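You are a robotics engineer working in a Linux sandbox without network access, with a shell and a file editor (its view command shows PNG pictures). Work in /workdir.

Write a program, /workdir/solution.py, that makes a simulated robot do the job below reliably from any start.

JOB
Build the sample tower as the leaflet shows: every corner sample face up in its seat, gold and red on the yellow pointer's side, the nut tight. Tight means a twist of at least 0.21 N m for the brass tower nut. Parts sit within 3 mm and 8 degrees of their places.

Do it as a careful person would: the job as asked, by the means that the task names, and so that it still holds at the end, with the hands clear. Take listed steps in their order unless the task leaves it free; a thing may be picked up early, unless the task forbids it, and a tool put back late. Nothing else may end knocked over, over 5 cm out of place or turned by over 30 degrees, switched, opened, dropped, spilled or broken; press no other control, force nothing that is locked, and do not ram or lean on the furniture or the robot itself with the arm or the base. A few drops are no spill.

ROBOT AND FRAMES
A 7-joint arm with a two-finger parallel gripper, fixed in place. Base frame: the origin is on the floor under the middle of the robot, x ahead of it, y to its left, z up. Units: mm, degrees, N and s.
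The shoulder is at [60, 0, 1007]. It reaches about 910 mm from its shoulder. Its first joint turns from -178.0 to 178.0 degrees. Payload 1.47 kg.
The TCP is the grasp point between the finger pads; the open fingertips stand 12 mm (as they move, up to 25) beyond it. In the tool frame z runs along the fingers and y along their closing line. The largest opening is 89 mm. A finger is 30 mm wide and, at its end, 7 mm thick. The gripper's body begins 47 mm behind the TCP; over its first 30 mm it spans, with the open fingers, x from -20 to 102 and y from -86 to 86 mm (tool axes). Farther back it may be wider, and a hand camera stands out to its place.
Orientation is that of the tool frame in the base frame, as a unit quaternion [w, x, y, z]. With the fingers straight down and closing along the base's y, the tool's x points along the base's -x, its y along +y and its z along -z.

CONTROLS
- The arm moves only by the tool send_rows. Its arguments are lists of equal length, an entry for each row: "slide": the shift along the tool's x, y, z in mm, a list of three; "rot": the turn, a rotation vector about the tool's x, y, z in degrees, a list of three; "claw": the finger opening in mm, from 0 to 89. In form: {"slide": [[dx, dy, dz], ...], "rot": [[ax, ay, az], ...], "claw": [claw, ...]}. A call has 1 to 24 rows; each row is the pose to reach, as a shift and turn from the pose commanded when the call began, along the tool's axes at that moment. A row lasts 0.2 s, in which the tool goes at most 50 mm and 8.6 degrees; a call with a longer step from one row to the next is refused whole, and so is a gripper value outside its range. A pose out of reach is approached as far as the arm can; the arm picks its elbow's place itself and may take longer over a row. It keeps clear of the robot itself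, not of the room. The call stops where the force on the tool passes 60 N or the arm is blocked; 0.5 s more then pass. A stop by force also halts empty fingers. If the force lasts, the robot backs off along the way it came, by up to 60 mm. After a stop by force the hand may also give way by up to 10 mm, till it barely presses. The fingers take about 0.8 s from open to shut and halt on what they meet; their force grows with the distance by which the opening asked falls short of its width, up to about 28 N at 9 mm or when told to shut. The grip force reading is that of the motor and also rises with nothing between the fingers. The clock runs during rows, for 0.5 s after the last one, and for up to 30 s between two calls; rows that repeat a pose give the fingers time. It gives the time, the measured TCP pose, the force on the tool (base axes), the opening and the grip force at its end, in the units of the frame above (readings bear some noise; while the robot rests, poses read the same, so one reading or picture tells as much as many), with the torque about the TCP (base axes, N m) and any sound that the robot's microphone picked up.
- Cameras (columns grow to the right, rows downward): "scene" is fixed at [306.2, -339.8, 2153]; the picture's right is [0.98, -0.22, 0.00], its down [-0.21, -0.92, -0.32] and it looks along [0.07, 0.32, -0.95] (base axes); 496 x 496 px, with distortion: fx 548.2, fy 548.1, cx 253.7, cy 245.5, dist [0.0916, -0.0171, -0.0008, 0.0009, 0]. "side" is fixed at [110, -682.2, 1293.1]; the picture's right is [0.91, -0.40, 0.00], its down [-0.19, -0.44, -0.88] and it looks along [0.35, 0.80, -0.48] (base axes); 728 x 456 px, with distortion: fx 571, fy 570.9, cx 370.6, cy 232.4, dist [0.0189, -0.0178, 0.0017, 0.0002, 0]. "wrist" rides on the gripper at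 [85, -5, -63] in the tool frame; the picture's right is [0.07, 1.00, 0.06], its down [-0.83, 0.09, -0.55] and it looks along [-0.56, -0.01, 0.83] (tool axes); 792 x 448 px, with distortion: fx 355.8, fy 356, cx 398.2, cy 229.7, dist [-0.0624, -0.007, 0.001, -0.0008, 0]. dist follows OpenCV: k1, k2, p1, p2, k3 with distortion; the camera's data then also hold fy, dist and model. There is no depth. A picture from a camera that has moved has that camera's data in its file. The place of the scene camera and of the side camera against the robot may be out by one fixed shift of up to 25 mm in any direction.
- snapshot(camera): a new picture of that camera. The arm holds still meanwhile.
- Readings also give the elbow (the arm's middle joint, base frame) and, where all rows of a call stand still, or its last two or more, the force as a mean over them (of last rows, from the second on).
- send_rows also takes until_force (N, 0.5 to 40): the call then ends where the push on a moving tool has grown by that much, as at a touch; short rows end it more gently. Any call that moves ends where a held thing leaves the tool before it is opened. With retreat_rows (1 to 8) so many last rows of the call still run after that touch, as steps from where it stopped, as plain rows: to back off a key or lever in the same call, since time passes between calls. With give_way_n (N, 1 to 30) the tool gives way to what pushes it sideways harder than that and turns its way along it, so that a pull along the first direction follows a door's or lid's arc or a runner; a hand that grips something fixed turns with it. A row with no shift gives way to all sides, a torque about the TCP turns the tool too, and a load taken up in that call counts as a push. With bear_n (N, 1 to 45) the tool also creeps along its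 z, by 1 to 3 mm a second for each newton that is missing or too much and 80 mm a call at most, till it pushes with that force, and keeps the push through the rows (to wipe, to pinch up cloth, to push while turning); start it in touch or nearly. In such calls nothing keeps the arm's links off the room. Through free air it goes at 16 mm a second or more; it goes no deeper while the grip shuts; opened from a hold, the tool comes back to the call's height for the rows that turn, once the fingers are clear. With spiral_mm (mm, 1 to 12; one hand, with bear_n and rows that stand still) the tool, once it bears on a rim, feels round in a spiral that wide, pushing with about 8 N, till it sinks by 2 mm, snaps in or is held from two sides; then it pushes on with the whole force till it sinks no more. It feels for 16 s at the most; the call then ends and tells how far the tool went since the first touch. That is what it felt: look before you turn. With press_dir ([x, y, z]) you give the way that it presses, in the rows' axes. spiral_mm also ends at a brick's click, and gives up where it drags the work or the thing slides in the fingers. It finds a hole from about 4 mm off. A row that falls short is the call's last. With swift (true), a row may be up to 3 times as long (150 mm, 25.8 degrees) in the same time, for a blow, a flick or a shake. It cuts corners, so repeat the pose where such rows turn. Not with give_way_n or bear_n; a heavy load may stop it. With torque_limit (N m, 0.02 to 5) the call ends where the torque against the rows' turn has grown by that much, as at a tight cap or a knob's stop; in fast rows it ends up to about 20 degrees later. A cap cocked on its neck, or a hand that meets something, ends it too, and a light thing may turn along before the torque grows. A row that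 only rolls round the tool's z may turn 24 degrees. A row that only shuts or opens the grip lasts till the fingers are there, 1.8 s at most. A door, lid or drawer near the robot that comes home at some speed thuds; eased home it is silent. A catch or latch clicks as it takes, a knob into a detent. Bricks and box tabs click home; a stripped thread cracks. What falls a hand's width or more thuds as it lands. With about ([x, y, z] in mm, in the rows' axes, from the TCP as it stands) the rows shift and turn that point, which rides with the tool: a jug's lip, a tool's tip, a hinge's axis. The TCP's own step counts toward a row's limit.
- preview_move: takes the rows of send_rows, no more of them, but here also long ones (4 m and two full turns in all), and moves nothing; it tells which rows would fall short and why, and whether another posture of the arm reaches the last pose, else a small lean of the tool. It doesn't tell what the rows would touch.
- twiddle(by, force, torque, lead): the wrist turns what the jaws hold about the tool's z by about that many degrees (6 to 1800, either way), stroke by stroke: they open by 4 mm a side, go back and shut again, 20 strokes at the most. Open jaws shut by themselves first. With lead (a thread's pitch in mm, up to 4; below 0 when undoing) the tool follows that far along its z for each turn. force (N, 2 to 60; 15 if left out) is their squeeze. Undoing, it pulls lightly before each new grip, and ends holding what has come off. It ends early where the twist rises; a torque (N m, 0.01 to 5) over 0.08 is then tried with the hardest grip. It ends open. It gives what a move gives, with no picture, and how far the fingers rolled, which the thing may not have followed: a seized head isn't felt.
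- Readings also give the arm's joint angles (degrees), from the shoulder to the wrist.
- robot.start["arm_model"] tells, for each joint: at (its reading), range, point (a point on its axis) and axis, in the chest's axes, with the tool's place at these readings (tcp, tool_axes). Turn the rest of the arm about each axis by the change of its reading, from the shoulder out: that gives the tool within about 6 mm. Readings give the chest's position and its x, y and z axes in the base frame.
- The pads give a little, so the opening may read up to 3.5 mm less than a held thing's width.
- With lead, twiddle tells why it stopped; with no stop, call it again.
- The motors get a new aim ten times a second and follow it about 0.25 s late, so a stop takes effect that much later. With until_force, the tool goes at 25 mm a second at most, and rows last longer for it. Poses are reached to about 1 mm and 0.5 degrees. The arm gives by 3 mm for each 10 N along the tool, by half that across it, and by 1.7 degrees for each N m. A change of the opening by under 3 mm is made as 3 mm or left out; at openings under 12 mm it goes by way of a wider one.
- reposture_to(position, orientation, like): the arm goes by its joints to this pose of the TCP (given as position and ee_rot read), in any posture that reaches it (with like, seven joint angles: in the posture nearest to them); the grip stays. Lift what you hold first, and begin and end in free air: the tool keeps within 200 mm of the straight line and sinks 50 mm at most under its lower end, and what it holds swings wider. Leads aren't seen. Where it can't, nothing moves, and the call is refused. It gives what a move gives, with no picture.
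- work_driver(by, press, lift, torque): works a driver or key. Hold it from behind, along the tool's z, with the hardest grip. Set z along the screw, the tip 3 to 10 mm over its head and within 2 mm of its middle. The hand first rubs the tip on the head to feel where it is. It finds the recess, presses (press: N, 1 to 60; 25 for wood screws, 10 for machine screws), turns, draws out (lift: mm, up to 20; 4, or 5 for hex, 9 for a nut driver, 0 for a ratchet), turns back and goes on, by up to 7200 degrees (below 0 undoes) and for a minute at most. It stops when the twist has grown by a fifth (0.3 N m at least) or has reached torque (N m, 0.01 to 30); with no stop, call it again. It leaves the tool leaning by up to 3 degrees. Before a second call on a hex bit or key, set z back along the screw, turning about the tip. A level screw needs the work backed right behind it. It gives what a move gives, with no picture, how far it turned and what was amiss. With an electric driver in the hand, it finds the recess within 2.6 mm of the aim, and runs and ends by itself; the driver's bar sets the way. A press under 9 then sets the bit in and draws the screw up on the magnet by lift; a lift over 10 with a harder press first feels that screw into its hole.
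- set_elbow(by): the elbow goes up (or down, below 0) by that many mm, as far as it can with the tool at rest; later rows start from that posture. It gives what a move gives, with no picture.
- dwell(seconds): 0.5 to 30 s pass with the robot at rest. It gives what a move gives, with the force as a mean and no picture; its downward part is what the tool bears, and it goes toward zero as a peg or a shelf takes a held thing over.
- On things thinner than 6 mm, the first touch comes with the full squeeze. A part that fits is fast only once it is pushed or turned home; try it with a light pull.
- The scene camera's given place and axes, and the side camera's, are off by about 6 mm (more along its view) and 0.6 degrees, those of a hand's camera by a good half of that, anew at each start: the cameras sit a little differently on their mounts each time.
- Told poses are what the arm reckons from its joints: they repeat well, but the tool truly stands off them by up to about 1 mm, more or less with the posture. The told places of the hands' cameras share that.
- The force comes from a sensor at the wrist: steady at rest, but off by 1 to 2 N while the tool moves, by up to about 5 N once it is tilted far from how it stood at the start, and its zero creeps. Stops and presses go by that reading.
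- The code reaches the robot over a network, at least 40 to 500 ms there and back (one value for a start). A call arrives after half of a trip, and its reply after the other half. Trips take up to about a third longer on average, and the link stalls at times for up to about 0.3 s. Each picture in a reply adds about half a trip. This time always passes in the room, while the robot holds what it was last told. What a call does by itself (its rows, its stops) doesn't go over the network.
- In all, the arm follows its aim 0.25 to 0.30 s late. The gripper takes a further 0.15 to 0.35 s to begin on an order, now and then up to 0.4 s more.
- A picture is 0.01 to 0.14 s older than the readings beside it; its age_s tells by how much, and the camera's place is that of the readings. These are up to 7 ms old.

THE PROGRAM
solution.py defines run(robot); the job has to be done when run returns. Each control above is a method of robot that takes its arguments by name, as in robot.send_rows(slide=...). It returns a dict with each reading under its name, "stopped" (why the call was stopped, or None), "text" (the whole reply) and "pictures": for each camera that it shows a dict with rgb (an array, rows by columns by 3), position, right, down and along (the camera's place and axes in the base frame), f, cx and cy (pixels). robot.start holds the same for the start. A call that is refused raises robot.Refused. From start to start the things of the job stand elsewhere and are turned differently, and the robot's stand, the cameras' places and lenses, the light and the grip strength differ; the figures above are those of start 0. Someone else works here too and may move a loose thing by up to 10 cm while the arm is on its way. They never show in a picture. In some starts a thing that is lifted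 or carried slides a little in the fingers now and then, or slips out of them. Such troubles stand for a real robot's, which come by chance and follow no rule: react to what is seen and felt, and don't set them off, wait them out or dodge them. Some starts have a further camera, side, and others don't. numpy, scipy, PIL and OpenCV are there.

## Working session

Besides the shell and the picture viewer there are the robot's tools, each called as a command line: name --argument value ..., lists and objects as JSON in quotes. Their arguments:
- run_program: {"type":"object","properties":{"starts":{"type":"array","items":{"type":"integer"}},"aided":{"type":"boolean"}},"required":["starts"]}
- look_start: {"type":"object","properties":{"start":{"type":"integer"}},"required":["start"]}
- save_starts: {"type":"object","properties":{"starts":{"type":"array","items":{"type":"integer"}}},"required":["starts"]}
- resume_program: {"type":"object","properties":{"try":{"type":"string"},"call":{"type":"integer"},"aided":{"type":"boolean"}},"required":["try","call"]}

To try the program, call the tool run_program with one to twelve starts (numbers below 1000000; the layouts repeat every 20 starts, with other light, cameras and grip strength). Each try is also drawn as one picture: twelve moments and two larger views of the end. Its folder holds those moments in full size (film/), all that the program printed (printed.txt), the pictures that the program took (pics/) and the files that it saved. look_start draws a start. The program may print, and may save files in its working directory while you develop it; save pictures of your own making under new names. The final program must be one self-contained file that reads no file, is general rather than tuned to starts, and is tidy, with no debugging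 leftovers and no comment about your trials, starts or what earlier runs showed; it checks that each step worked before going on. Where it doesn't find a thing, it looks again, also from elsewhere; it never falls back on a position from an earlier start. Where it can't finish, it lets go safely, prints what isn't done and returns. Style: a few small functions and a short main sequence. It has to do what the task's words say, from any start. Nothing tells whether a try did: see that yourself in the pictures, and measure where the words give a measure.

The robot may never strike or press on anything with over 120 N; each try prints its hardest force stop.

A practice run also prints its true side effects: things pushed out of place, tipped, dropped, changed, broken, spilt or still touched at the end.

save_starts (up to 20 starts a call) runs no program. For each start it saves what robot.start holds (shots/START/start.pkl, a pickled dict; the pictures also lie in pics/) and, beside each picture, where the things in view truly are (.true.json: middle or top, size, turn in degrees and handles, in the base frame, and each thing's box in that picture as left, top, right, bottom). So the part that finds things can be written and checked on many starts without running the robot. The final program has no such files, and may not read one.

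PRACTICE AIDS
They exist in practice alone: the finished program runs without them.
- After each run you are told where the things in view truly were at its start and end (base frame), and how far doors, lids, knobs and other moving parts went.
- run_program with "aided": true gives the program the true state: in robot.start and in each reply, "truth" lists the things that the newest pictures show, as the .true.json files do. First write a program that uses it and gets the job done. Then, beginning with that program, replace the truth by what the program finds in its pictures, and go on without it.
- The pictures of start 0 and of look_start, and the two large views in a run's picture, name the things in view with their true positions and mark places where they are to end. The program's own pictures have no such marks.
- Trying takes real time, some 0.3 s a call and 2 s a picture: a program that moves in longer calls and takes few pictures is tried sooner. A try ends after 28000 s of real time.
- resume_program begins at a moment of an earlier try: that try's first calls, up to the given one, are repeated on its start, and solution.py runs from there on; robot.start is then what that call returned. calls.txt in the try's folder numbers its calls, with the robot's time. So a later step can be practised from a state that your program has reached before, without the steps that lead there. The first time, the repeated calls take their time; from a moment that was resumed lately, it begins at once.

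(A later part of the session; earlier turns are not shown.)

```bash
cd /workdir && cat src/i_task.py
```

```text
# ---------------------------------------------------------------- picking up and putting down

def pick(bench, part, grasp):
    arm, (way_in, *way_out) = bench.arm, grasp.way
    room = Planner(bench, part).room(grasp.start @ grasp.hold, grasp.width + 6)
    bench.travel(shift(*way_in) @ grasp.start @ grasp.hold, min(89, grasp.width + np.clip(3 + room, 6, 14)))
    others = [thing for thing in bench.loose + bench.tower if 0 < np.linalg.norm(thing.middle - part.middle) < 150]
    view = arm.look()
    seen = refit(Thing(part.kind, grasp.start), [view], (0.8, 0.8, 0.4, 0, 0, 0.8), screens=others)
    say('  pre', six(inv(grasp.start @ grasp.hold) @ seen.pose @ grasp.hold), seen.score, 'room', room, keep('pre', [view], [seen]))  #D
    if seen.score < max(0.62 - 0.09 * bench.setbacks, 0.44) or apart(seen.pose, grasp.start)[0] > 4:
        raise Trouble(f"the {part.kind.name} is no longer where it was")
    hand = seen.pose @ grasp.hold
    reply = arm.move(hand, until_force=5)
    say('  down', reply['stopped'], six(inv(hand) @ arm.pose), arm.joints.round())  #D
    if apart(arm.pose, hand)[0] > 3:
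        raise Trouble(f"the fingers met something beside the {part.kind.name}")
    arm.follow([arm.pose if reply["stopped"] else hand] * 3, 0)
    if abs(arm.opening - grasp.width) > 4:
        raise Trouble(f"the fingers did not close on the {part.kind.name}")
    bench.loose.remove(part)
    bench.held = Thing(part.kind, inv(arm.pose) @ seen.pose)
    bench.grasp = grasp._replace(hold=inv(bench.held.pose))
    for pose in [shift(*step) @ arm.pose for step in way_out]:
        if arm.move(pose, step=13)["stopped"] or not holding(bench):
            raise Trouble(f"the {part.kind.name} was not lifted")


def holding(bench):
    return bench.held is not None and bench.arm.opening > bench.grasp.width - 5


def in_hand(bench, view):
    """Measures how the held part sits in the fingers, and returns it as it stands in the room."""
    arm, kind = bench.arm, bench.held.kind
    part = Thing(kind, arm.pose @ inv(bench.grasp.hold))
    frame = shift(*apply(arm.pose, Z * fingertip(arm.opening))) @ turn(Z * split(arm.pose)[0])
    spread = np.array((0.8, 0.6, 3, 0.7, 2, 0.7) if kind.period else (0.2, 0.6, 3, 0.3, 0.5, 0))
    seen = refit(part, [view], spread, frame)
    if seen.score < 0.65:
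        wide = refit(refit(part, [view], (2, 0.6, 4, 1, 8, 1), frame), [view], spread, frame)
        seen = wide if wide.score > seen.score + 0.2 else seen
    d = six(inv(frame) @ seen.pose @ inv(part.pose) @ frame)  #D
    say('! slid ' + kind.name if np.abs(d).max() > 2.5 else '  inhand', d, seen.score, arm.opening, keep('inhand', [view], [seen]))  #D
    if not holding(bench) or seen.score < 0.4:
        raise Trouble(f"the {kind.name} does not sit in the fingers")
    bench.held.pose = inv(arm.pose) @ seen.pose
    return seen


def lower(bench, goal, past, force=5):
    """Takes the held part straight toward a pose and a little past it, till it touches; returns the way left."""
    reply = bench.arm.move(raised(goal, -past) @ inv(bench.held.pose), until_force=force)
    say('  lower', bool(reply['stopped']), six(inv(goal) @ bench.arm.pose @ bench.held.pose), bench.arm.force)  #D
    if not holding(bench):
        raise Trouble(f"the {bench.held.kind.name} slipped out")
    return (bench.arm.pose @ bench.held.pose - goal)[2, 3]


def feel_for_hole(arm, width):
    p = arm.pose  #D
    reply = arm.follow([arm.pose] * 2, bear_n=8, spiral_mm=width, press_dir=(-arm.pose[2, :3]).tolist())
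    say('! spiral', reply['stopped'], (arm.pose - p)[:3, 3], arm.force)  #D


def release(bench, gap, aside=0.0):
    """Eases the grip, opens it by a gap while the hand steps aside along the closing line, and withdraws."""
    arm = bench.arm
    hand, width = arm.pose, max(arm.opening, bench.grasp.width)
    arm.follow([hand] * 3, width)
    arm.follow([hand @ shift(y=aside)] * 4, min(89, width + gap))
    bench.held = None
    arm.move(raised(arm.pose, 15) @ shift(z=-25), step=12)


def put_down(bench, pose):
    """Sets the held part down on the table."""
    kind = bench.held.kind
    bench.travel(raised(pose, 30) @ inv(bench.held.pose))
    lower(bench, pose, 10)
    bench.loose.append(Thing(kind, bench.arm.pose @ bench.held.pose, 0.8))
    release(bench, 8)


def plan(bench, planner, part):
    """The best grasp that takes a part straight to the tower."""
    goals = places(bench, part.kind)
    drop = 40 if part.kind.form == "sample" else (above_rod(bench, goals[0], 32) - goals[0])[2, 3]
    return planner.best(planner.takes(part, goals[0], LEANS[part.kind.form]), goals, drop)


def free_poses(bench, part, rest):
    """Poses in which a part could rest so on the table, clear of all else; the handiest first."""
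    kind, (attitude, period) = part.kind, rest
    standing = np.vstack([thing.points for thing in bench.loose + bench.tower if thing is not part] + [bench.clutter])[::2]
    spots = bench.table.flat_spots(kind.radius, bench.tower[0].pose[2, 3])
    spots = spots[cKDTree(standing[:, :2]).query(spots[:, :2])[0] > max(0.7 * kind.radius + 8, min(kind.radius + 30, 70))]
    way = np.abs(np.linalg.norm((spots - bench.arm.shoulder)[:, :2], axis=1) - 500) + 0.3 * np.linalg.norm(spots - part.middle, axis=1)
    for spot in spots[np.argsort(way + 80 * (spots[:, 2] != bench.table.level))[:60]]:
        for angle in range(0, period or 1, 15 if kind.form == "tier" else 45):
            pose = shift(*spot) @ turn(Z * angle) @ attitude
            if clearance(pose, kind.box, standing * (1, 1, 0) + Z * spot[2]) > 7:
                yield pose


def plan_regrasp(bench, planner, part):
    """A grasp that sets a part down where, or how, it can be taken better; its cost includes the step after."""
    def onward(moved):
        cost = plan(bench, planner, moved).cost
        for attitude, _ in moved.kind.rests:
            if cost > 10 and 45 < tilt(moved.pose) - tilt(attitude) < 135:
                poses = [shift(*moved.middle[:2], bench.table.level) @ turn(Z * angle) @ attitude for angle in range(0, 360, 45)]
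                cost = min(cost, tilt(moved.pose) / 9 + planner.best(planner.takes(moved, poses[0], REGRASP_LEANS), poses, 30).cost)
        return cost

    best = Grasp(np.inf)
    for rest in part.kind.rests if tilt(part.pose) > 45 else part.kind.rests[:1]:
        takes, least = planner.takes(part, rest[0], REGRASP_LEANS)[:20], tilt(rest[0]) / 9
        for tried, pose in enumerate(free_poses(bench, part, rest) if takes else ()):
            grasp = planner.best(takes, [pose], 30)
            if grasp.cost + least < best.cost:
                best = min(best, grasp._replace(cost=grasp.cost + onward(Thing(part.kind, pose))), key=lambda way: way.cost)
            if best.cost < takes[0].cost + least + 1.5 + 0.2 * tried:
                break
    return best


def move_tower_aside(bench, part):
    """Slides the tower clear of a part that has fallen beside it, easing its weight by the rod."""
    arm, foot, planner = bench.arm, bench.tower[0], Planner(bench)
    away, others = (foot.middle - part.middle) * (1, 1, 0), [thing.points for thing in bench.loose if thing is not part]
    standing = cKDTree(np.vstack(others + [bench.clutter, arm.shoulder])[:, :2])
    steps = [np.r_[way, 0] for radius in range(30, 131, 20) for way in circle(radius) if way @ away[:2] > -10 * radius]
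    steps = [step for step in steps if bench.table.covers(foot.points + step, bench.table.lane).all()
             and standing.query((foot.middle + step)[:2])[0] > 125]
    height = max([ROD_SHOULDER * foot.kind.scale - 18] + [(t.pose - foot.pose)[2, 3] + t.kind.height + 2 for t in bench.tower[1:]])
    hands = [foot.pose @ hand_at(Z * (height + fingertip(10)), angle) for angle in range(0, 360, 90)]

    def cost(way):
        step, hand = way
        return (planner.passage(hand, 30, [30 * Z, step, step + 30 * Z]) + 2 * abs(unit(step) @ hand[:3, 0])
                + 0.1 * max(0, 190 - np.linalg.norm(away + step)) + 0.1 * max(80, abs(arm.polar(shift(*step) @ hand)[1] - 500)))

    if not steps:
        raise Trouble(f"there is no room to take the {part.kind.name}")
    step, hand = min(itertools.product(steps, hands), key=cost)
    say('! tower aside', step, cost((step, hand)), len(steps))  #D
    bench.travel(raised(hand, 30), 30)
    if arm.move(hand, until_force=5)["stopped"]:
        raise Trouble("the fingers met something beside the rod")
    arm.follow([hand] * 3, 0)
    arm.follow([shift(*share * step + 5 * Z) @ hand for share in np.linspace(0, 1, 20)] + [shift(*step) @ hand] * 3)
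    say('  carry', (arm.pose - hand)[:3, 3], arm.force, arm.torque, arm.opening)  #D
    arm.follow([arm.pose] * 3, 30)
    arm.move(raised(arm.pose, 50))
    for thing in bench.tower:
        thing.pose = shift(*step) @ thing.pose
    bench.measure_tower()


# ---------------------------------------------------------------- building

def seat(kind, tier_pose, foot):
    """Where a sample belongs on its tier."""
    quarters = round(bearing((inv(tier_pose) @ foot.pose)[:2, 0]) / 90)
    way_out = (TIERS[kind.size][0] - 3.37 - SAMPLES[kind.size][0] / 2) * kind.scale
    return tier_pose @ turn(Z * (90 * quarters + SEAT_TURNS[kind.colour])) @ shift(way_out, way_out, PLATE * kind.scale)


def places(bench, kind):
    """The equally good poses that a part may have on the tower."""
    foot = bench.tower[0]
    if kind.form == "sample":
        return [levelled(Thing(kind, seat(kind, top_floor(bench.tower)[0].pose, foot))).pose]
    height = FOOT_TOP * kind.scale + sum(t.kind.height for t in bench.tower[1:] if t.kind.form != "sample")
    return [foot.pose @ shift(z=height) @ turn(Z * angle) for angle in range(90, 450, kind.period or 15)]


def above_rod(bench, goal, gap):
    foot = bench.tower[0]
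    return raised(goal, foot.pose[2, 3] + foot.kind.height + gap - goal[2, 3])


def aim_at_rod(bench, goal):
    """Brings the held part just over the rod's top; returns its place on the tower as seen from there."""
    bench.travel(above_rod(bench, goal, 32) @ inv(bench.held.pose))
    view = bench.arm.look()
    part = in_hand(bench, view)
    if part.kind.form != "tier":          # a tier hides the tower
        move, support = tower_move(bench.tower, [view], (0.7, 0.7, 0.3, 0, 0, 0.2), screens=[part])
        say('  rod', (move @ goal - goal)[:3, 3], support, keep('rod', [view], bench.tower[:1] + top_floor(bench.tower)))  #D
        if support < 0.45:
            raise Trouble("the tower is no longer where it was")
        goal = move @ goal
    lower(bench, above_rod(bench, goal, 4), 0)
    return goal


def thread(bench):
    """Slides the held part down the rod and lets it go at the bottom."""
    arm, kind, goal = bench.arm, bench.held.kind, aim_at_rod(bench, bench.grasp.goal)
    for _ in range(4):
        left = lower(bench, goal, 2, 6)
        if left < 12 and (left > 2.5 or kind.form == "tier"):
            view = arm.look()
            part = in_hand(bench, view)
            left = (part.pose - goal)[2, 3]
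            rod = refit(bench.tower[0], [view], (1, 1, 0.3, 0, 0, 0.2), screens=[part] + bench.tower[1:])
            say('  on rod', rod.score, keep('onrod', [view], [rod]))  #D
            if kind.form == "tier" and rod.score < 0.3:
                raise Trouble(f"the {kind.name} missed the rod")
        if left < 2.5:
            release(bench, 10)
            return
        feel_for_hole(arm, 4)
    raise Trouble(f"the {kind.name} does not go down the rod")


def lay(bench):
    """Lowers the held sample into its seat, measured anew on the way down."""
    arm, kind, (tier, *placed) = bench.arm, bench.held.kind, top_floor(bench.tower)
    bench.travel(raised(bench.grasp.goal, 40) @ inv(bench.held.pose))
    for attempt in range(4):
        view = arm.look()
        seen = refit(tier, [view], (1, 1, 0.3, 0.4, 0.4, 1), screens=[in_hand(bench, view), bench.tower[0]] + placed)
        goal = seat(kind, seen.pose, bench.tower[0]) @ shift(-0.3, -0.3)          # the inner stop has the wider chamfer
        say('  tier', six(inv(bench.grasp.goal) @ goal), seen.score, keep('tier', [view], [seen]))  #D
        if seen.score < 0.5:
            raise Trouble("the tower is no longer where it was")
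        on_fence = FENCE_TOP * kind.scale + 1 - apply(inv(bench.held.pose), Z * fingertip(arm.opening))[2]
        if attempt and lower(bench, raised(goal, np.clip(on_fence, 0, 3)), 0.7) < 1.4 + 0.6 * attempt:
            release(bench, 3.6, np.sign((goal - seen.pose)[:3, 3] @ arm.pose[:3, 1]))      # away from the next sample
            return
        lower(bench, goal, -9)
    raise Trouble(f"the {kind.name} does not go into its seat")


def start_nut(bench):
    """Presses the held nut onto the stud and turns it, till a light pull shows that the thread has caught."""
    arm = bench.arm
    goal = min(places(bench, bench.held.kind), key=lambda pose: abs(arm.polar(pose @ bench.grasp.hold)[3] - 75))
    for attempt in range(3):
        lower(bench, aim_at_rod(bench, goal), -4)
        if attempt:
            feel_for_hole(arm, 3)
        arm.follow([arm.pose @ turn(Z * max(0, 15 * k)) for k in range(-5, 13)], bear_n=5)
        hand = arm.pose
        say('  started', hand[:3, 3], arm.force, arm.joints, arm.reply['stopped'])  #D
        arm.move(raised(hand, 14), step=1.5, until_force=9)
        say('  pull', (arm.pose - hand)[:3, 3], arm.force, arm.reply['stopped'])  #D
        if (arm.pose - hand)[2, 3] < 2.5:
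            return
    raise Trouble("the nut does not catch on its thread")


def run_down(arm):
    """Spins the nut down its thread with a light grip, till it stops at the first stroke."""
    for _ in range(7):
        reply = arm.note(arm.robot.twiddle(by=1800, force=8, torque=0.07, lead=PITCH))
        say('  twiddle', reply.get('fingers rolled'), reply['stopped'], arm.pose[:3, 3], arm.force)  #D
        if arm.opening < 20:
            break
        if reply["stopped"] and abs(reply["fingers rolled"]) < 60:
            return
    raise Trouble("the nut does not run down")


def twist(bench, steps, torque, push):
    """Turns the nut on in small steps while pressing the tower onto the table; tells whether it felt tight."""
    arm = bench.arm
    azimuth, _, _, heading = arm.polar(arm.pose)[:4]
    hand = hand_at(apply(places(bench, bench.kit["nut"])[0], Z * (4 + fingertip(bench.grasp.width))),
                   azimuth + np.clip(wrap(heading + arm.joints[6]) - arm.joints[6], -120, 120))
    arm.follow(arm.arc(arm.pose, raised(hand, 8)), 45)
    arm.move(hand)
    arm.follow([hand] * 4, 0)
    reply = arm.follow([arm.pose @ turn(Z * max(0, 2 * k)) for k in range(-3, steps + 1)], bear_n=push, torque_limit=torque)
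    say('  tighten', torque, push, reply['stopped'], six(inv(hand) @ arm.pose), arm.force, '%.2f' % arm.torque[2], arm.opening)  #D
    felt = ("torque" in (reply["stopped"] or "") or arm.torque[2] > TIGHT + 0.035) and abs(arm.opening - bench.grasp.width) < 4
    arm.follow([arm.pose] * 3, 45)
    arm.move(raised(arm.pose, 15))
    return felt


def screw(bench):
    """Puts the held nut on the stud, runs it down and twists it tight, pressing harder if the tower turns along."""
    arm, kind = bench.arm, bench.held.kind
    start_nut(bench)
    bench.held, felt, turned = None, 0, 0.0
    run_down(arm)
    arm.move(raised(arm.pose, 15))
    for _ in range(10):
        move, _ = tower_move(bench.tower, [arm.look()], (1.5, 1.5, 0.3, 0, 0, 5), screens=[Thing(kind, places(bench, kind)[0])])
        say('  turned', six(inv(bench.tower[0].pose) @ move @ bench.tower[0].pose), _)  #D
        for thing in bench.tower:
            thing.pose = move @ thing.pose
        turned += abs(rotvec(move)[2])
        if felt == 2 or turned > 20:
            break
        felt += twist(bench, 10 if turned < 2 else 5, TIGHT + 0.09 + 0.03 * felt, min(4.5 + turned, 12))
        bench.tight = felt > 0


def install(bench, kind):
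    """Takes a part to the tower, first setting it down afresh as often as that is needed."""
    for _ in range(6):
        part = bench.locate(kind)
        planner = Planner(bench, part)
        grasp = plan(bench, planner, part)
        detour = plan_regrasp(bench, planner, part) if grasp.cost > 7 else Grasp(np.inf)
        say('  plan', grasp.cost, grasp.width, detour.cost)  #D
        if grasp.cost < min(detour.cost + 4, 30):
            pick(bench, part, grasp)
            return {"sample": lay, "nut": screw}.get(kind.form, thread)(bench)
        beside = np.linalg.norm(part.middle - bench.tower[0].pose[:3, 3]) < 160 and part.middle[2] < bench.table.level + 30
        if detour.cost < (36 if beside else 50):
            say('! regrasp', kind.name, tilt(part.pose), tilt(detour.goal), detour.goal[:3, 3], detour.way[-1])  #D
            pick(bench, part, detour)
            put_down(bench, detour.goal)
        elif beside:
            move_tower_aside(bench, part)
        else:
            break
    raise Trouble(f"there is no way to take the {kind.name}")


def back_off(bench):
    """Puts back what the hand still holds, or else notes where it was lost, and withdraws."""
    arm = bench.arm
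    arm.note(arm.robot.dwell(seconds=1.0))
    if holding(bench):
        try:
            put_down(bench, shift(*bench.grasp.way[-1][:2]) @ bench.grasp.start)
        except Trouble:
            arm.note(arm.robot.dwell(seconds=1.0))
    if holding(bench):
        arm.move(raised(arm.pose, -300), until_force=4)
    if bench.held:
        below = np.r_[apply(arm.pose, bench.held.middle)[:2], bench.table.level]
        bench.held, bench.lost_at = None, [below] + [tier.middle for tier in top_floor(bench.tower)[:1]]
    arm.follow([arm.pose] * 3, min(89, arm.opening + 6))
    bench.stand_back()


def check(bench, kind, least):
    """Counts a part to the tower if it is seen in its place, with at least that share of its outline."""
    part = Thing(kind, places(bench, kind)[0])
    views = bench.measure_tower(newcomers=[part])
    if kind.form == "sample":
        tier, *placed = top_floor(bench.tower)
        tier.pose = refit(tier, views, (0.7, 0.7, 0.5, 1, 1, 1.5), screens=bench.tower[:1] + placed + [part]).pose
        part.pose = seat(kind, tier.pose, bench.tower[0])
        say('  tier on foot', six(inv(bench.tower[0].pose) @ tier.pose), 'colour', *[top.overlap(part, top.uncovered(placed))[0] for top in bench.tops(views, part.pose[2, 3])])  #D
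    seen = refit(part, views, (1.5, 1.5, 2, 2, 2, 2), screens=bench.tower)
    say('  CHECK', six(inv(part.pose) @ seen.pose), seen.score, least, keep('check', views[:1], [seen]))  #D
    in_place = seen.score > least and kind.alike(part.pose, seen.pose, 2.5, 4.5)
    if in_place and kind.form == "sample":
        x, y, z = apply(inv(part.pose), seen.pose[:3, 3])
        colour = max(top.overlap(part, top.uncovered(placed))[0] for top in bench.tops(views, part.pose[2, 3]))
        in_place = colour > 0.25 and max(x, y) + z / 2 < 1.6 + 0.2 * bench.setbacks          # else it rides on the fence
    if in_place:
        bench.tower.append(seen)
    bench.lost_at = [] if in_place else bench.lost_at + [seen.middle]
    return in_place


def add(bench, kind):
    """Adds a part to the tower, trying again after a mishap."""
    for attempt in range(7):
        bench.setbacks = attempt
        try:
            if abs(bench.arm.joints[2]) > 60:
                bench.stand_back()
            install(bench, kind)
            least = 0.5
        except (Trouble, bench.arm.robot.Refused) as trouble:
            print(f"Trouble with the {kind.name}: {trouble}")
            say('!', bench.arm.reply['t'], kind.name, ':', str(trouble)[:70], bench.arm.pose[:3, 3].round(), bench.arm.opening)  #D
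            back_off(bench)
            least = 0.68
        if check(bench, kind, least):
            return
        say('! not in place' * (least < .6))  #D
    raise Trouble(f"the {kind.name} could not be put in its place")


def run(robot):
    bench = Bench(robot)
    STATE['bench'] = bench  #D
    try:
        bench.survey()
        bench.measure_tower(3)
        while bench.needed:
            add(bench, bench.needed[0])
        bench.stand_back()
    except (Trouble, robot.Refused) as trouble:
        print("Stopped:", trouble)
        bench.arm.move(raised(bench.arm.pose, 40), min(89, bench.arm.opening + 6), until_force=10)
    undone = [kind.name for kind in bench.needed] + ["tightening the nut"] * (not bench.tight)
    print("Not done: " + ", ".join(undone) if undone else "The tower is built and the nut is tight.")
```

```bash
cd /workdir && cat src/h_bench.py src/g_plan.py
```

```text
# ---------------------------------------------------------------- the bench: what stands where

LOOKOUTS = ((78, 500), (55, 640), (45, 440), (25, 620), (15, 420), (-5, 600), (-15, 440), (-45, 420))   # azimuth, radius
SIDES = ((-60, 0, 0), (60, 0, 0), (0, 0, 0), (-110, 0, 0), (110, 0, 0),                                 # heading, lean, squint
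         (0, -15, 23), (0, -15, -23), (0, -30, 23), (0, -30, -23))
MORE_SIDES = ((-155, 0, 0), (155, 0, 0), (-85, 15, 0), (85, 15, 0), (-135, 15, 0), (135, 15, 0))


def top_floor(tower):
    """The top tier and what is on it."""
    tiers = [k for k, thing in enumerate(tower) if thing.kind.form == "tier"]
    return tower[tiers[-1]:] if tiers else []


def tower_move(tower, views, spread, start=np.eye(4), screens=()):
    """How the tower has moved from where it is believed to be, and how well that fits the views."""
    tower = [Thing(thing.kind, start @ thing.pose) for thing in tower]
    move, support = refit_together(tower[:1] + top_floor(tower), views, spread, shift(*tower[0].pose[:3, 3]), tower + list(screens))
    return move @ start, support


class Bench:
    """The arm, the loose parts, the tower so far, and the part in the hand (posed in the tool's frame)."""

    def __init__(self, robot):
        self.arm, self.table, self.kit = Arm(robot), None, make_kit(1.015)
        self.loose, self.doubtful, self.tower, self.lost_at = [], [], [], []
        self.held, self.grasp, self.setbacks, self.tight = None, None, 0, False
        self.clutter = self.ledge = np.zeros((0, 3))

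    @property
    def needed(self):
        return [self.kit[name] for name in STEPS[len(self.tower[1:]):]]

    def obstacles(self, without=None):
        return np.vstack([thing.points for thing in self.loose + self.tower if thing is not without] + [self.ledge])

    # ---- moving about

    def route(self, goal, opening):
        """Poses that lead over a goal, clear of the parts and the rod; a held part stays low till it nears the tower."""
        def safe_height(pose):
            for height in np.arange(0, 300, 15) + (min(pose[2, 3], low) if self.held else pose[2, 3]):
                hand = arm.drawn_in(raised(pose, height - pose[2, 3]))
                if clearance(hand, boxes, obstacles) > 19 and clearance(hand, boxes, self.clutter) > leeway:
                    break
            return height

        arm, obstacles, boxes = self.arm, self.obstacles()[::3], hand_boxes(opening)
        if self.held:
            boxes = np.r_[boxes, [(self.held.points.min(0), self.held.points.max(0))]]
        if self.tower and not (self.held and self.held.kind.form == "sample"):
            berth = np.mgrid[-100:101:25, -100:101:25, 15:191:25].reshape(3, -1).T * self.tower[0].kind.scale
            obstacles = np.r_[obstacles, apply(self.tower[0].pose, berth[np.hypot(*berth.T[:2]) < 105])]
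        low = min(arm.pose[2, 3], goal[2, 3])
        leeway = min(15, *(clearance(pose, boxes, self.clutter) for pose in (arm.pose, goal))) - 10
        poses = [arm.pose] + arm.arc(arm.pose, goal, 0.6 if self.held else 1.0)
        heights = ndimage.maximum_filter1d([safe_height(pose) for pose in poses], 3)
        heights[[0, -1]] = np.maximum(heights[[0, -1]], (arm.pose[2, 3], goal[2, 3]))
        if self.held:
            near = [np.linalg.norm((pose - self.tower[0].pose)[:2, 3]) < 190 for pose in poses]
            heights[near] = heights[near].max(initial=0)
        heights = np.minimum(np.maximum.accumulate(heights), np.maximum.accumulate(heights[::-1])[::-1])
        if self.held: say('  route', (heights - heights[0]).round().astype(int), heights[0] - arm.pose[2, 3], leeway)  #D
        return [arm.pose] + [arm.drawn_in(raised(pose, height - pose[2, 3])) for pose, height in zip(poses, heights)]

    def travel(self, goal, claw=None):
        """Goes over to a pose and comes down on it gently."""
        arm, way = self.arm, self.route(goal, max(self.arm.opening, claw or 0))
        stopped = arm.follow([row for a, b in itertools.pairwise(way) for row in line(a, b, 45)], claw)["stopped"]
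        if not stopped and max(apart(arm.pose, way[-1])) < 5 and apart(arm.pose, goal)[0] > 3:
            stopped = arm.move(goal, until_force=10)["stopped"]
        if stopped or max(apart(arm.pose, goal)) > 5:
            raise Trouble(f"the arm did not get where it should ({stopped})")

    def go_to_lookout(self, azimuth, radius):
        self.travel(hand_at(self.arm.shoulder + apply(turn(Z * azimuth), (radius, 0, 78)), azimuth, -30), 89)
        self.arm.straighten()

    def stand_back(self):
        self.go_to_lookout(bearing(self.arm.pose[:3, 3] - self.arm.shoulder), 400)

    # ---- looking

    def overview(self, offset=0):
        """Views of the whole table from high up."""
        views = []
        for azimuth, radius in LOOKOUTS:
            self.go_to_lookout(azimuth + offset, radius + 4 * offset)
            views.append(self.arm.look())
        return views

    def viewpoints(self, point, sides, distance):
        """Free poses from which the camera faces a point, each as near to that distance as may be."""
        planner, poses = Planner(self), []
        for heading, lean, squint in sides:
            hand = hand_at((0, 0, 0), heading + bearing(point - self.arm.shoulder), lean)
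            gaze = hand @ self.arm.mount @ turn(Y * squint)
            tries = (shift(*point - apply(gaze, Z * (distance + extra))) @ hand for extra in (0, 40, 80, 130))
            poses += itertools.islice((p for p in tries if planner.cost(p, 89) < 1.5 and planner.room(p, 89) > 25), 1)
        return poses

    def look_from(self, poses):
        views, poses = [], sorted(poses, key=lambda pose: self.arm.polar(pose)[3] * np.sign(self.arm.joints[6]))
        for pose in poses:
            self.travel(pose, 89)
            views.append(self.arm.look())
        return views

    def views_of(self, point, count=2, distance=210):
        """Looks at a point from near by, and from sides as different as can be reached."""
        def hidden(pose):
            eye, ring = (pose @ self.arm.mount)[:3, 3], point + np.c_[circle(20, 8), [8] * 8]
            return np.mean(np.any([thing.hides(eye, ring) for thing in self.tower if thing.kind.size], 0))

        def merit(poses):
            rays = [(pose @ self.arm.mount)[:3, 3] - point for pose in poses]
            angle = min(np.linalg.norm(swing(*pair)) for pair in itertools.combinations(rays, 2))
            flaws = sum(0.1 * np.linalg.norm(ray) + 25 * (unit(ray)[2] > 0.97) for ray in rays)
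            return min(angle, 45) - flaws - 60 * sum(map(hidden, poses))

        poses = self.viewpoints(point, SIDES, distance)
        if sum(hidden(pose) < 0.3 for pose in poses) < count:
            poses += self.viewpoints(point, MORE_SIDES, distance)
        return self.look_from(max(itertools.combinations(poses, count), key=merit, default=poses))

    def tops(self, views, level=None):
        return [TopView(view, self.table, level) for view in views]

    def survey(self):
        """Finds the table, the foot and the parts, and calibrates the camera and the kit's size on a tier."""
        arm, views = self.arm, []
        for offset in (0, 10, -10):
            views += self.overview(offset)
            self.table = Table(views, arm.shoulder)
            tiers = find_things(self.tops(views), [self.kit[size + " tier"] for size in SIZES])
            if len(tiers) > 1:
                self.table.learn(views, tiers)
                foot = max((top.foot_guess(self.kit["foot"]) for top in self.tops(views)), key=lambda guess: guess.score)
                if foot.score > 0.2:
                    break
        else:
            raise Trouble("the foot and the tiers were not found")
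        self.loose, self.tower = tiers, [foot]
        self.clutter = self.table.clutter(self.tops(views), tiers + [foot])
        self.calibrate(min(tiers, key=lambda tier: abs(np.linalg.norm((tier.middle - arm.shoulder)[:2]) - 450)), views)
        foot, *tiers = [refit(Thing(self.kit[t.kind.name], t.pose), views, (4, 4, 4, 0, 0, 3)) for t in [foot] + tiers]
        tops = self.tops(views)
        samples = find_things(tops[::-1], [kind for kind in self.needed if kind.form == "sample"], tiers + [foot])
        parts = find_things(tops, [kind for kind in self.needed if not kind.size], samples + tiers + [foot])
        self.loose, self.tower = tiers + parts + samples, [foot]
        self.clutter = self.table.clutter(tops, self.loose + self.tower)
        self.table.learn_mats([tiers + parts, samples], foot)
        say('found', len(self.loose), [(t.kind.name, round(float(t.score), 2)) for t in self.loose if t.score < .74], keep('survey', views, self.loose))  #D

    def calibrate(self, tier, far_views):
        views = [view for view in far_views if view.shows(tier.points).mean() > 0.7]
        poses = self.viewpoints(tier.middle, ((-120, 0, 0), (120, 0, 0), (0, -30, 20)), 250)
        poses += self.viewpoints(tier.middle, ((-90, -30, 0), (-60, 0, 0), (0, 0, -15), (60, 0, 0), (90, 20, 0)), 185)
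        close = self.look_from(poses)
        error, seen, scale = self_calibrate(tier, views + close)
        say("cal", len(close), error, "%.3f" % scale, seen.score, 'f', close[0].focal[0], self.arm.mount[:3, 3], keep("cal", close, [seen]))  #D
        self.arm.mount_error[:], self.kit, self.table.level = error, make_kit(scale), seen.pose[2, 3]
        self.scale = scale  #D

    def update(self, tops, lost):
        self.loose = find_things(tops, self.needed, self.tower + self.doubtful, self.loose, lost)

    def inspect(self, point, lost=None):
        """Looks closely round a point, on the table or on the top tier, and brings the map up to date there."""
        views, floor = self.views_of(point), top_floor(self.tower)
        if floor and point[2] > floor[0].pose[2, 3]:
            tops, kind = self.tops(views, floor[0].pose[2, 3] + PLATE), self.needed[0]
            there = [thing for thing in self.loose if coincide(thing, floor[0], 0.3)]
            found = [thing for thing in find_things(tops, [kind], floor[1:], there, lost) if coincide(thing, floor[0], 0.3)]
            self.loose = found + [thing for thing in self.loose if thing not in there]
        else:
            tops, grid = self.tops(views), level_grid(point[:2] - 90, 60, 3.0, self.table.level - 1)
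            self.update(tops, lost)
            votes = sum((top.sample(top.uncovered(self.loose) * (0.3 - top.masks["table"]), grid) for top in tops), np.zeros((60, 60)))
            self.ledge = grid[ndimage.binary_opening(votes > 0, iterations=2)]          # a mat stands above the bare top
        say(' inspect', point, len(self.loose), '/', len(self.needed), keep('inspect', views, self.loose))  #D

    def measure(self, kind):
        """Looks closely at the likeliest part of this kind on the map; returns it if it is there."""
        for _ in range(3):
            guess = max((t for t in self.loose if t.kind is kind), key=lambda t: t.score - 0.001 * tilt(t.pose), default=None)
            if guess is None:
                break
            self.inspect(guess.middle, kind if tilt(guess.pose) > 45 else None)
            self.loose = [thing for thing in self.loose if thing is not guess]
            for thing in self.loose:
                if thing.kind is kind and np.linalg.norm(thing.middle - guess.middle) < 40:
                    say('! weak ' * bool(thing.score < .7) + kind.name, 'at', thing.pose[:3, 3], 'tilt', tilt(thing.pose), thing.score)  #D
                    return thing
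            say('! not there', kind.name, guess.middle)  #D
        return None

    def search(self, kind):
        """Looks for a part where it was lost, then all over the table and round the tower; yields after each look."""
        while self.lost_at:
            point = self.lost_at.pop(0)
            if sum(thing.kind is kind and thing.score > 0.7 for thing in self.loose) < self.needed.count(kind):
                self.inspect(point, kind)
        yield
        for offset in (-5, 5):
            say('! overview for', kind.name)  #D
            yield self.update(self.tops(self.overview(offset)), kind)
            for tier in top_floor(self.tower)[:1]:
                yield self.inspect(tier.middle + 6 * offset * Y, kind)
            for angle in range(0, 360, 120):
                yield self.inspect(apply(self.tower[0].pose @ turn(Z * (angle + 6 * offset)), (130, 0, 10)), kind)

    def locate(self, kind):
        """Finds a loose part of this kind; takes one that fits poorly only if there is no better."""
        self.doubtful = []
        for _ in self.search(kind):
            part = self.measure(kind)
            if part and part.score > 0.7:
                return part
            if part:
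                self.loose.remove(part)
                self.doubtful.append(part)
        self.loose, self.doubtful = self.loose + self.doubtful, []
        part = self.measure(kind)
        if not part:
            raise Trouble(f"the {kind.name} was not found")
        return part

    def measure_tower(self, count=2, newcomers=()):
        """Measures the tower, with or without these parts, searching for it if it has been moved; returns the views."""
        def best(views, spread, starts):
            moves = [tower_move(tower, views, spread, start) for tower in towers for start in starts]
            return max(moves, key=lambda move: move[1])

        towers = [self.tower + list(newcomers)] + [self.tower] * len(newcomers)
        for attempt in range(4):
            foot, top = towers[0][0].pose, towers[0][-1].pose
            views = self.views_of(apply(foot, Z * max(110, (top - foot)[2, 3])), count, 230 + 40 * attempt)
            move, support = best(views, (2, 2, 0.5 if towers[0][1:] else 2, 0, 0, 1.5), [np.eye(4)])
            supports = [best([view], (0.7, 0.7, 0.5, 0, 0, 0.3), [move])[1] for view in views]
            say('  tower', six(inv(foot) @ move @ foot), *supports, keep('tower', views, [Thing(t.kind, move @ t.pose) for t in self.tower[:1] + top_floor(towers[0])]))  #D
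            if min(supports) < 0.5:
                starts = [shift(x, y) for x in range(-100, 101, 20) for y in range(-100, 101, 20) if np.hypot(x, y) < 115]
                move, support = best(views[-1:], (8, 8, 0, 0, 0, 8), starts)
                say('! tower search', six(inv(foot) @ move @ foot), support)  #D
            for thing in towers[0] if support > 0.4 else ():
                thing.pose = move @ thing.pose
            if min(supports) >= 0.5:
                return views
        raise Trouble("the tower was not found")


# ---------------------------------------------------------------- choosing grasps

LEANS = {"sleeve": [35], "tier": [35], "sample": [0], "header": [0, -20, 20], "nut": [0]}   # 35 lets the rod pass the gripper
REGRASP_LEANS = [quarter + lean for quarter in range(0, 360, 90) for lean in (0, 25, 40, 50, 65)]

# hold is the hand in the part's frame; way lists its shifts from there: one before the grip, the others after it
Grasp = collections.namedtuple("Grasp", "cost start hold width way goal", defaults=[None] * 5)


def hand_boxes(opening):
    """Fingers, body, cable box, camera and wrist."""
    return np.array(finger_boxes(opening) + [
        ((-22, -52, -77), (22, 52, -47)), ((-36, -52, -150), (36, 52, -77)), ((-56, -21, -128), (0, 21, -89)),
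        ((0, -26, -125), (102, 26, -70)), ((0, -26, -125), (115, 26, -84)), ((-55, -55, -300), (55, 55, -150))])


def clearance(hand, boxes, points):
    """The least distance from the points to the boxes that ride on the hand; below zero inside."""
    local = apply(inv(hand), points)
    local = local[((local > boxes[:, 0].min(0) - 30) & (local < boxes[:, 1].max(0) + 30)).all(1), None]
    out = np.maximum(boxes[:, 0] - local, local - boxes[:, 1])
    return (np.linalg.norm(out.clip(0), axis=-1) + out.max(-1).clip(None, 0)).min(initial=30.0)


def lowest(hand, boxes):
    return hand[2, 3] + (boxes * hand[2, :3]).min(1).sum(1).min()


def grips(kind):
    """Where a part can be held: (frame between the pads, its y along their closing line; width; cost)."""
    if kind.form == "sample":
        length, width, _ = np.array(SAMPLES[kind.size]) * kind.scale
        side, inner = (length - width) / 2, length / 2 - width - 18.5
        ways = [(shift(inner, side, 8.5), 0, width, 1.5), (shift(side, inner, 8.5), 90, width, 1.5),
                (shift(0, side, 8.5), 270, length, 0), (shift(side, 0, 8.5), 180, length, 0)]
    else:
        heights, width, step = {"tier": ([16], 2 * HUB, 90), "header": ([17], 20.7, 180),
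                                "sleeve": ([12.5, 17], 24.6, 15), "nut": ([8], 29.6, 15)}[kind.form]
        ways = [(shift(z=height * kind.scale), angle, width * kind.scale, cost)
                for cost, height in enumerate(heights) for angle in range(0, 180, step)]
    if kind.form == "sleeve":
        ways.append((shift(z=kind.height / 2) @ turn(Y * -90), 90, kind.height, 0))
    if kind.form == "header":
        ways.append((shift(z=kind.height / 2), 90, 68 * kind.scale, 2))
    flips = {0: 0, 180: 1.2 * (kind.form == "sample")}          # a held sample is measured best with its free leg toward the camera
    return [(frame @ turn(Z * (angle + flip)), width, cost + flips[flip]) for frame, angle, width, cost in ways for flip in flips]


def deepest(aims, floors, width):
    """The shift from the pads' aim to the TCP that takes a part deepest, the fingertips above the floors."""
    def depth(aside):
        return min([9] + [(aim[2, 3] - floor - 16 * abs(aim[2, 0]) - aside * aim[2, 0]) / -aim[2, 2]
                          for aim, floor in zip(aims, floors)])

    aside = max((0, 3, -3, 6, -6, 8, -8), key=lambda aside: depth(aside) - 0.055 * aside ** 2)
    return shift(-aside, 0, depth(aside) - fingertip(width)), depth(aside)


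class Planner:
    """Rates poses of the hand among obstacles; the lower the cost the better."""

    def __init__(self, bench, without=None):
        self.arm, self.obstacles, self.clutter = bench.arm, bench.obstacles(without), bench.clutter
        self.level, self.roofs, self.known = bench.table.level, bench.tower[2:3], {}

    def room(self, hand, opening):
        boxes = hand_boxes(opening)
        return clearance(hand, boxes, self.obstacles[self.obstacles[:, 2] > lowest(hand, boxes) - 0.8])

    def cost(self, hand, opening):
        key = (hand.round(2) + 0.0).tobytes(), opening
            self.known[key] = self.rate(hand, opening)

    def rate(self, hand, opening):
        joints = self.arm.posture(hand)
        if joints is None or abs(joints[6]) > 170 or abs(joints[4]) > 110 or joints[5] < 10 or joints[3] < 35:
            return np.inf
        forearm = np.linspace(*self.arm.forward(joints)[2][[3, 5]], 12)
        over_rod = np.linalg.norm(forearm - self.obstacles[self.obstacles[:, 2].argmax()], axis=1).min()
        return (np.interp(self.room(hand, opening), (-20, -2, 0, 2, 6, 15), (200, 30, 5, 1.5, 0.2, 0))
                + np.interp(clearance(hand, hand_boxes(opening), self.clutter), (-50, 0, 15, 30), (40, 4, 0.5, 0))
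                + 30 * ramp(over_rod, 95, 60) ** 2 + 2 * ramp(abs(joints[6]), 110, 170) ** 2
                + 2 * ramp(joints[5], 20, 10) + ramp(joints[3], 135, 170) + ramp(joints[3], 50, 35))

    def finger_floor(self, kind, pose):
        """How low the fingertips may go beside a part."""
        bottom = apply(pose, kind.blob.corners)[:, 2].min()
        if kind.form == "tier":
            return pose[2, 3] + PLATE * kind.scale + 1.8
        return bottom + (FENCE_TOP * kind.scale + 1 if kind.form == "sample" and bottom > self.level + 25 else 2.5)

    def outward(self, part):
        """The level shift that brings a part out from under the tower's lowest tier, or None."""
        for roof in self.roofs:
            away, box = unit((part.middle - roof.middle) * (1, 1, 0)), roof.kind.box - [Z * 30, Z * 10]
            for distance in range(0, 100, 10):
                if clearance(roof.pose, box, part.points + distance * away) > 8:
                    return distance * away if distance else None
        return None

    def takes(self, part, goal, leans):
        """The ways to pick a part up that can leave it in the goal's attitude, with these leans of the hand against it."""
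        kind, slant, found = part.kind, 0.1 + np.radians(apart(part.pose, levelled(part).pose)[1]), []
        outward, floors = self.outward(part), {max(self.finger_floor(kind, part.pose), least) for least in (0, self.level)}
        goal_floor = self.finger_floor(kind, goal) - 7 * (kind.form == "nut")          # too flat to be set right down when turned over
        for twin, (frame, width, cost), lean, floor in itertools.product(kind.twins, grips(kind), leans, floors):
            start, aim = part.pose @ twin, frame @ turn(Y * lean) @ FINGERS_DOWN
            aims = start @ aim, goal @ aim
            if all(at[2, 2] < -0.5 and at[2, 0] > -0.69 and abs(at[2, 1]) < slant for at in aims):
                back, depth = deepest(aims, (floor, goal_floor), width)
                if depth > -2 and clearance(aim @ back, hand_boxes(width + 2), kind.blob.points) > 0:
                    slope = aims[0][:3, 2] / aims[0][2, 2]
                    way = [38 * Z] * 2 if outward is None else [38 * slope, 11 * slope, 11 * slope + outward]
                    cost += 8 * ramp(depth, 2, -2) + 0.3 * (lean != leans[0]) + self.passage(aims[0] @ back, width + 6, way)
                    found.append(Grasp(cost, start, aim @ back, width, way))
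        return sorted((take for take in found if take.cost < 40), key=lambda take: take.cost)

    def passage(self, hand, opening, way):
        return max(self.cost(shift(*step) @ hand, opening) for step in [0 * Z] + way)

    def best(self, takes, goals, drop):
        """The best of these ways to bring a part down on one of the goals from so far above it."""
        best = Grasp(np.inf)
        for take, goal in itertools.product(takes, goals):
            if take.cost < best.cost:
                roll = self.arm.polar(goal @ take.hold)[3] - self.arm.polar(take.start @ take.hold)[3]
                cost = take.cost + self.passage(goal @ take.hold, take.width + 4, [drop * Z]) + 0.002 * abs(roll)
                best = take._replace(cost=cost, goal=goal) if cost < best.cost else best
        return best
```

```bash
cd /workdir && cat src/f_arm.py src/c_parts.py; sed -i 's/for rest in kind.rests\[1:\]:/for rest in kind.rests[1:2]:/' dev/extra.py; cut -c1-200 dev/extra.py | tail -15; dev/build.sh dev/extra.py
```

```text
# ---------------------------------------------------------------- the arm

WRIST = 247.0          # from the TCP back to the wrist
WRIST_OFFSET = 76.0    # from there across to the forearm's end
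REACH = 645.0          # from the shoulder to the forearm's end


def split(pose):
    """A tool pose's heading, and its lean as a rotation vector in the heading's axes."""
    lean = swing(Z, -pose[:3, 2])
    heading = bearing((turn(-lean) @ pose)[:3, 0])
    return heading, apply(turn(-Z * heading), lean)


def between(a, b, share):
    pose = a @ turn(rotvec(inv(a) @ b) * share)
    pose[:3, 3] += (b - a)[:3, 3] * share
    return pose


def line(start, end, step=40.0):
    distance, angle = apart(start, end)
    count = int(max(distance / step, angle / 7.2)) + 1
    return [between(start, end, k / count) for k in range(1, count + 1)]


class Arm:
    """The robot, commanded by poses in the base frame."""

    def __init__(self, robot):
        self.robot = robot
        self.model = {key: np.array(value) for key, value in robot.start["arm_model"].items()}
        self.chest = np.array(robot.start["chest position"])
        self.shoulder = self.chest + self.model["point"][0]
        self.mount_error = np.zeros(6)
        self.claw = min(89.0, robot.start["gripper_width"])
        self.note(robot.start)
        self.mount = inv(self.pose) @ self.look().told

    def note(self, reply):
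        w, *v = reply["ee_rot"]
        self.pose = shift(*reply["position"]) @ turn(unit(np.array(v)) * 2 * np.degrees(np.arctan2(np.linalg.norm(v), w)))
        self.force, self.torque = np.array(reply["ft_force"]), np.array(reply["torque"])
        self.opening, self.joints, self.reply = reply["gripper_width"], np.array(reply["joint angles"]), reply
        return reply

    def look(self):
        picture = self.robot.snapshot(camera="wrist")["pictures"]["wrist"]
        return View(picture, self.pose, self.opening, self.mount_error)

    def forward(self, joints):
        """The tool's pose, and the joints' axes and places, at these joint angles."""
        pose, axes, points = shift(*self.chest), [], []
        for axis, point, angle in zip(self.model["axis"], self.model["point"], joints - self.model["at"]):
            axes.append(pose[:3, :3] @ axis)
            points.append(apply(pose, point))
            pose = pose @ shift(*point) @ turn(axis * angle) @ shift(*-point)
        pose = pose @ shift(*self.model["tcp"])
        pose[:3, :3] = pose[:3, :3] @ self.model["tool_axes"].T
        return pose, np.array(axes), np.array(points)

    def stretch(self, pose):
        x, y, z = apply(inv(pose), self.shoulder)
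        return np.hypot(z + WRIST, np.hypot(x, y) - WRIST_OFFSET)

    def drawn_in(self, pose):
        """The pose, brought nearer at the same height if it is beyond easy reach."""
        inward = unit((self.shoulder - apply(pose, -WRIST * Z)) * (1, 1, 0))
        return shift(*inward * 1.2 * max(0, self.stretch(pose) - REACH + 10)) @ pose

    def posture(self, pose):
        """Joint angles that reach the pose with the elbow straight up, or None."""
        if not 170 < self.stretch(pose) < REACH:
            return None
        azimuth, _, _, heading = self.polar(pose)[:4]
        joints, free = np.array([azimuth, 15, 0, 95, 0, 70, -heading]), [0, 1, 3, 4, 5, 6]
        for _ in range(30):
            at, axes, points = self.forward(joints)
            miss = np.r_[(pose - at)[:3, 3] / 300, np.radians(rotvec(pose @ inv(at)))]
            if np.abs(miss).max() < 2e-3:
                return wrap(joints)
            rates = np.c_[np.cross(axes, at[:3, 3] - points) / 300, axes][free]
            step = np.degrees(np.linalg.solve(rates @ rates.T + 1e-4 * np.eye(6), rates @ miss))
            joints[free] += step * min(1, 25 / np.abs(step).max())
        return None

    def polar(self, pose):
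        """A pose as the wrist's azimuth and radius, the TCP's height, heading against azimuth, and lean."""
        wrist = apply(pose, -WRIST * Z) - self.shoulder
        heading, lean = split(pose)
        return np.r_[bearing(wrist), np.hypot(*wrist[:2]), pose[2, 3], wrap(heading - bearing(wrist)), lean]

    def unpolar(self, polar):
        azimuth, radius, height, heading = polar[:4]
        pose = shift(*self.shoulder) @ turn(Z * azimuth) @ shift(radius) @ turn(Z * heading) @ turn(polar[4:])
        pose = pose @ FINGERS_DOWN @ shift(z=WRIST)
        pose[2, 3] = height
        return pose

    def arc(self, start, end, turned_by=1.0):
        """Rows that swing round the shoulder, keep the last joint in range and have turned by that share of the way."""
        def poses(shares):
            return [self.unpolar(a + (b - a) * np.r_[[s] * 3, [min(1, s / turned_by)] * 4]) for s in shares]

        a, b = self.polar(start), self.polar(end)
        for polar, joints in ((a, self.joints), (b, self.posture(end))):
            if joints is not None:
                polar[3] = wrap(polar[3] + joints[6]) - joints[6]
        shares = np.linspace(0, 1, 21)
        rows = np.cumsum([0] + [max(np.divide(apart(*pair), (40, 7))) for pair in itertools.pairwise(poses(shares))])
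        return poses(np.interp(np.linspace(0, rows[-1], int(rows[-1]) + 2)[1:], rows, shares))

    def follow(self, poses, claw=None, **options):
        self.claw = self.claw if claw is None else float(claw)
        for first in range(0, len(poses), 24):
            rows = [inv(self.pose) @ pose for pose in poses[first:first + 24]]
            reply = self.note(self.robot.send_rows(slide=[row[:3, 3].tolist() for row in rows],
                                                   rot=[rotvec(row).tolist() for row in rows],
                                                   claw=[self.claw] * len(rows), **options))
            if reply["stopped"] or max(apart(self.pose, poses[first + len(rows) - 1])) > 4:
                break
        return reply

    def move(self, end, claw=None, step=40.0, **options):
        return self.follow(line(self.pose, end, step), claw, **options)

    def straighten(self):
        """Brings the elbow back on top if it has swung aside."""
        joints = self.posture(self.pose)
        if abs(self.joints[2]) > 15 and joints is not None:
            self.note(self.robot.reposture_to(position=self.reply["position"], orientation=self.reply["ee_rot"], like=joints.tolist()))


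# ---------------------------------------------------------------- the kit (sizes before scaling)

STACK_STEP = 22.8                      # height of a sleeve, and of a tier with its hub
PLATE, FENCE_TOP, HUB = 5.7, 4.6, 12.3
FOOT_RADIUS, FOOT_RIM, FOOT_TOP, ROD_SHOULDER, ROD_TOP = 66.5, 10.0, 16.7, 179.5, 189.8
HEADER_HEIGHT, NUT_HEIGHT, PITCH = 26.5, 14.4, 1.5
TIGHT = 0.21                           # N m
SIZES = ("large", "medium", "small")
TIERS = {"large": (81.4, 44.4, 58.45), "medium": (66.2, 36.4, 46.95), "small": (51.9, 28.4, 36.5)}
SAMPLES = {"large": (68.6, 22.6, 17.0), "medium": (55.2, 18.9, 16.0), "small": (41.9, 15.1, 15.1)}
SEAT_TURNS = {"white": 180, "blue": 90, "red": 0, "gold": 270}     # from the corner left of the pointer
STEPS = [name for size in SIZES for name in ["sleeve", f"{size} tier"] + [f"{size} {colour} sample" for colour in SEAT_TURNS]]
STEPS += ["header", "nut"]
OTHER_RESTS = {"sleeve": [Y * 90], "header": [X * 90], "nut": [Y * 90, X * 180], "sample": [X * -90, Y * 90, X * 180]}


def tier_lofts(half, fence_length, block):
    fence = mitre([(0, 0), (2.6, 0), (2.6, 3.0), (1.8, 4.2), (-0.2, FENCE_TOP)], half, fence_length)[0]
    stop = [np.c_[rectangle(block - 13.25, block - cut, block - 13.25, block - cut), [z] * 4]
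            for cut, z in ((0, 0), (0, 2.5), (1.25, FENCE_TOP))]
    seats = [([apply(shift(z=PLATE) @ turn(Z * angle), ring) for ring in rings], False)
             for angle in SEAT_TURNS.values() for rings in (fence, stop)]
    return [prism(square(half), 0, PLATE), prism(square(HUB), PLATE, STACK_STEP),
            prism(square(5.0), 0, STACK_STEP, hole=True)] + seats


def sample_lofts(length, w, h):
    moulding = [(0, 0), (w - 3.8, 0), (w - 3.8, 5.4), (w, 5.4), (w, 0.71 * h), (0.82 * w, 0.86 * h),
                (0.5 * w, 0.83 * h), (0.27 * w, 0.98 * h), (0.1 * w, h), (0, 0.89 * h)]
    return [mitre(moulding, length / 2, length)]


def foot_lofts():
    """The foot, its pointer along x, the square rod and the stud."""
    return [prism(circle(FOOT_RADIUS, 72), 0, FOOT_RIM), prism(np.array([(59, -14.7), (95.5, 0), (59, 14.7)]), 0, 12.3),
            prism(square(4.75), FOOT_TOP, ROD_SHOULDER), prism(circle(3.4, 16), ROD_SHOULDER, ROD_TOP)]


class Kind:
    """A kind of part: its form, colour, size class, and the turn after which it looks the same."""

    def __init__(self, form, colour, period, lofts, scale, size=None):
        self.form, self.colour, self.period, self.scale, self.size = form, colour, period, scale, size
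        self.name = " ".join(word for word in (size, colour if form == "sample" else None, form) if word)
        lofts = [([ring * scale for ring in rings], hole) for rings, hole in lofts]
        self.shape, self.blob = Shape(lofts, 3.0 if form in ("tier", "foot") else 2.0), Shape(lofts[:1])
        self.height = self.shape.corners[:, 2].max()
        self.box = np.array([(self.blob.corners.min(0), self.blob.corners.max(0))])
        self.radius = np.linalg.norm(self.blob.corners[:, :2], axis=1).max()
        self.rests = [(np.eye(4), period)] + [(self.laid(turn(way)), 360) for way in OTHER_RESTS.get(form, ())]
        self.twins = [np.eye(4)] + [shift(z=self.height) @ turn(X * 180)] * (form == "sleeve")

    def laid(self, attitude):
        corners = apply(attitude, self.blob.corners)
        return shift(*-(corners.min(0) + corners.max(0))[:2] / 2, -corners[:, 2].min()) @ attitude

    def alike(self, a, b, distance, angle):
        """Whether two poses of this kind of part are much the same, allowing for its symmetry."""
        change, middle = inv(a) @ b, Z * self.height / 2
        lean = min(tilt(change), 180 - tilt(change)) if self.form == "sleeve" else tilt(change)
        twist = abs(wrap(bearing(change[:2, 0]), self.period)) if self.period else 0
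        return np.linalg.norm(apply(change, middle) - middle) < distance and max(lean, twist) < angle


def make_kit(scale):
    nut = [np.c_[circle(r), [z] * 36] for r, z in ((14.8, 0), (14.8, 12.8), (13.8, NUT_HEIGHT))]
    sleeve = [prism(circle(12.3), 0, STACK_STEP), prism(circle(6.95), 0, STACK_STEP, hole=True)]
    header = [prism(rectangle(-34, 34, -10.35, 10.35), 0, HEADER_HEIGHT), prism(square(5), 0, HEADER_HEIGHT, hole=True)]
    kinds = [Kind("foot", "slate", 0, foot_lofts(), scale), Kind("sleeve", "black", 0, sleeve, scale),
             Kind("header", "green", 180, header, scale), Kind("nut", "brass", 0, [(nut, False)], scale)]
    for size in SIZES:
        kinds.append(Kind("tier", "wood", 90, tier_lofts(*TIERS[size]), scale, size))
        kinds += [Kind("sample", colour, 360, sample_lofts(*SAMPLES[size]), scale, size) for colour in SEAT_TURNS]
    return {kind.name: kind for kind in kinds}


def _run(robot):
    S=pickle.loads(zlib.decompress(base64.b64decode(b'eJyE3U9ofe163ne7tutTcI0HJT2FUuigcEbmqMlAhVb+UasgLDiIbhASCPQeWYpWpCNZOTqSlyJZcuJ/y+2ps1O/aVdKB/Fsj1xBJqvQQUCTVUjCGq5BJ4KSrlFY0Mmetfvd6nPp91z3+tI3kG
    b=STATE['bench']=Bench(robot); b.table=Table.__new__(Table); b.table.__dict__.update(S['table']); b.arm.mount_error[:]=S['err']; b.scale=S['scale']; b.kit=make_kit(b.scale)
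    b.clutter=S['clutter']; b.tower=[Thing(b.kit[n],P) for n,P in S['tower']]; b.loose=[Thing(b.kit[n],P,.8) for n,P in S['loose']]; b.lost_at=S['lost']
    b.stand_back(); b.measure_tower()
    kind=b.kit['nut']
    for rest in kind.rests[1:2]:
        part=b.locate(kind); part.pose=levelled(part).pose; pl=Planner(b,part); takes=pl.takes(part,rest[0],REGRASP_LEANS)[:20]
        g=min((pl.best(takes,[p],30) for p in itertools.islice(free_poses(b,part,rest),16)),key=lambda g:g.cost)
        _print('flip',tilt(part.pose),part.score,len(takes),g.cost); pick(b,part,g); put_down(b,g.goal)
    b.loose=[]; b.lost_at=[g.goal[:3,3]]
    try:
        for _ in range(1): add(b,b.needed[0])
    except Trouble as t: print('Stopped',t)
    b.stand_back(); print('The end',len(b.tower),b.tight)
```

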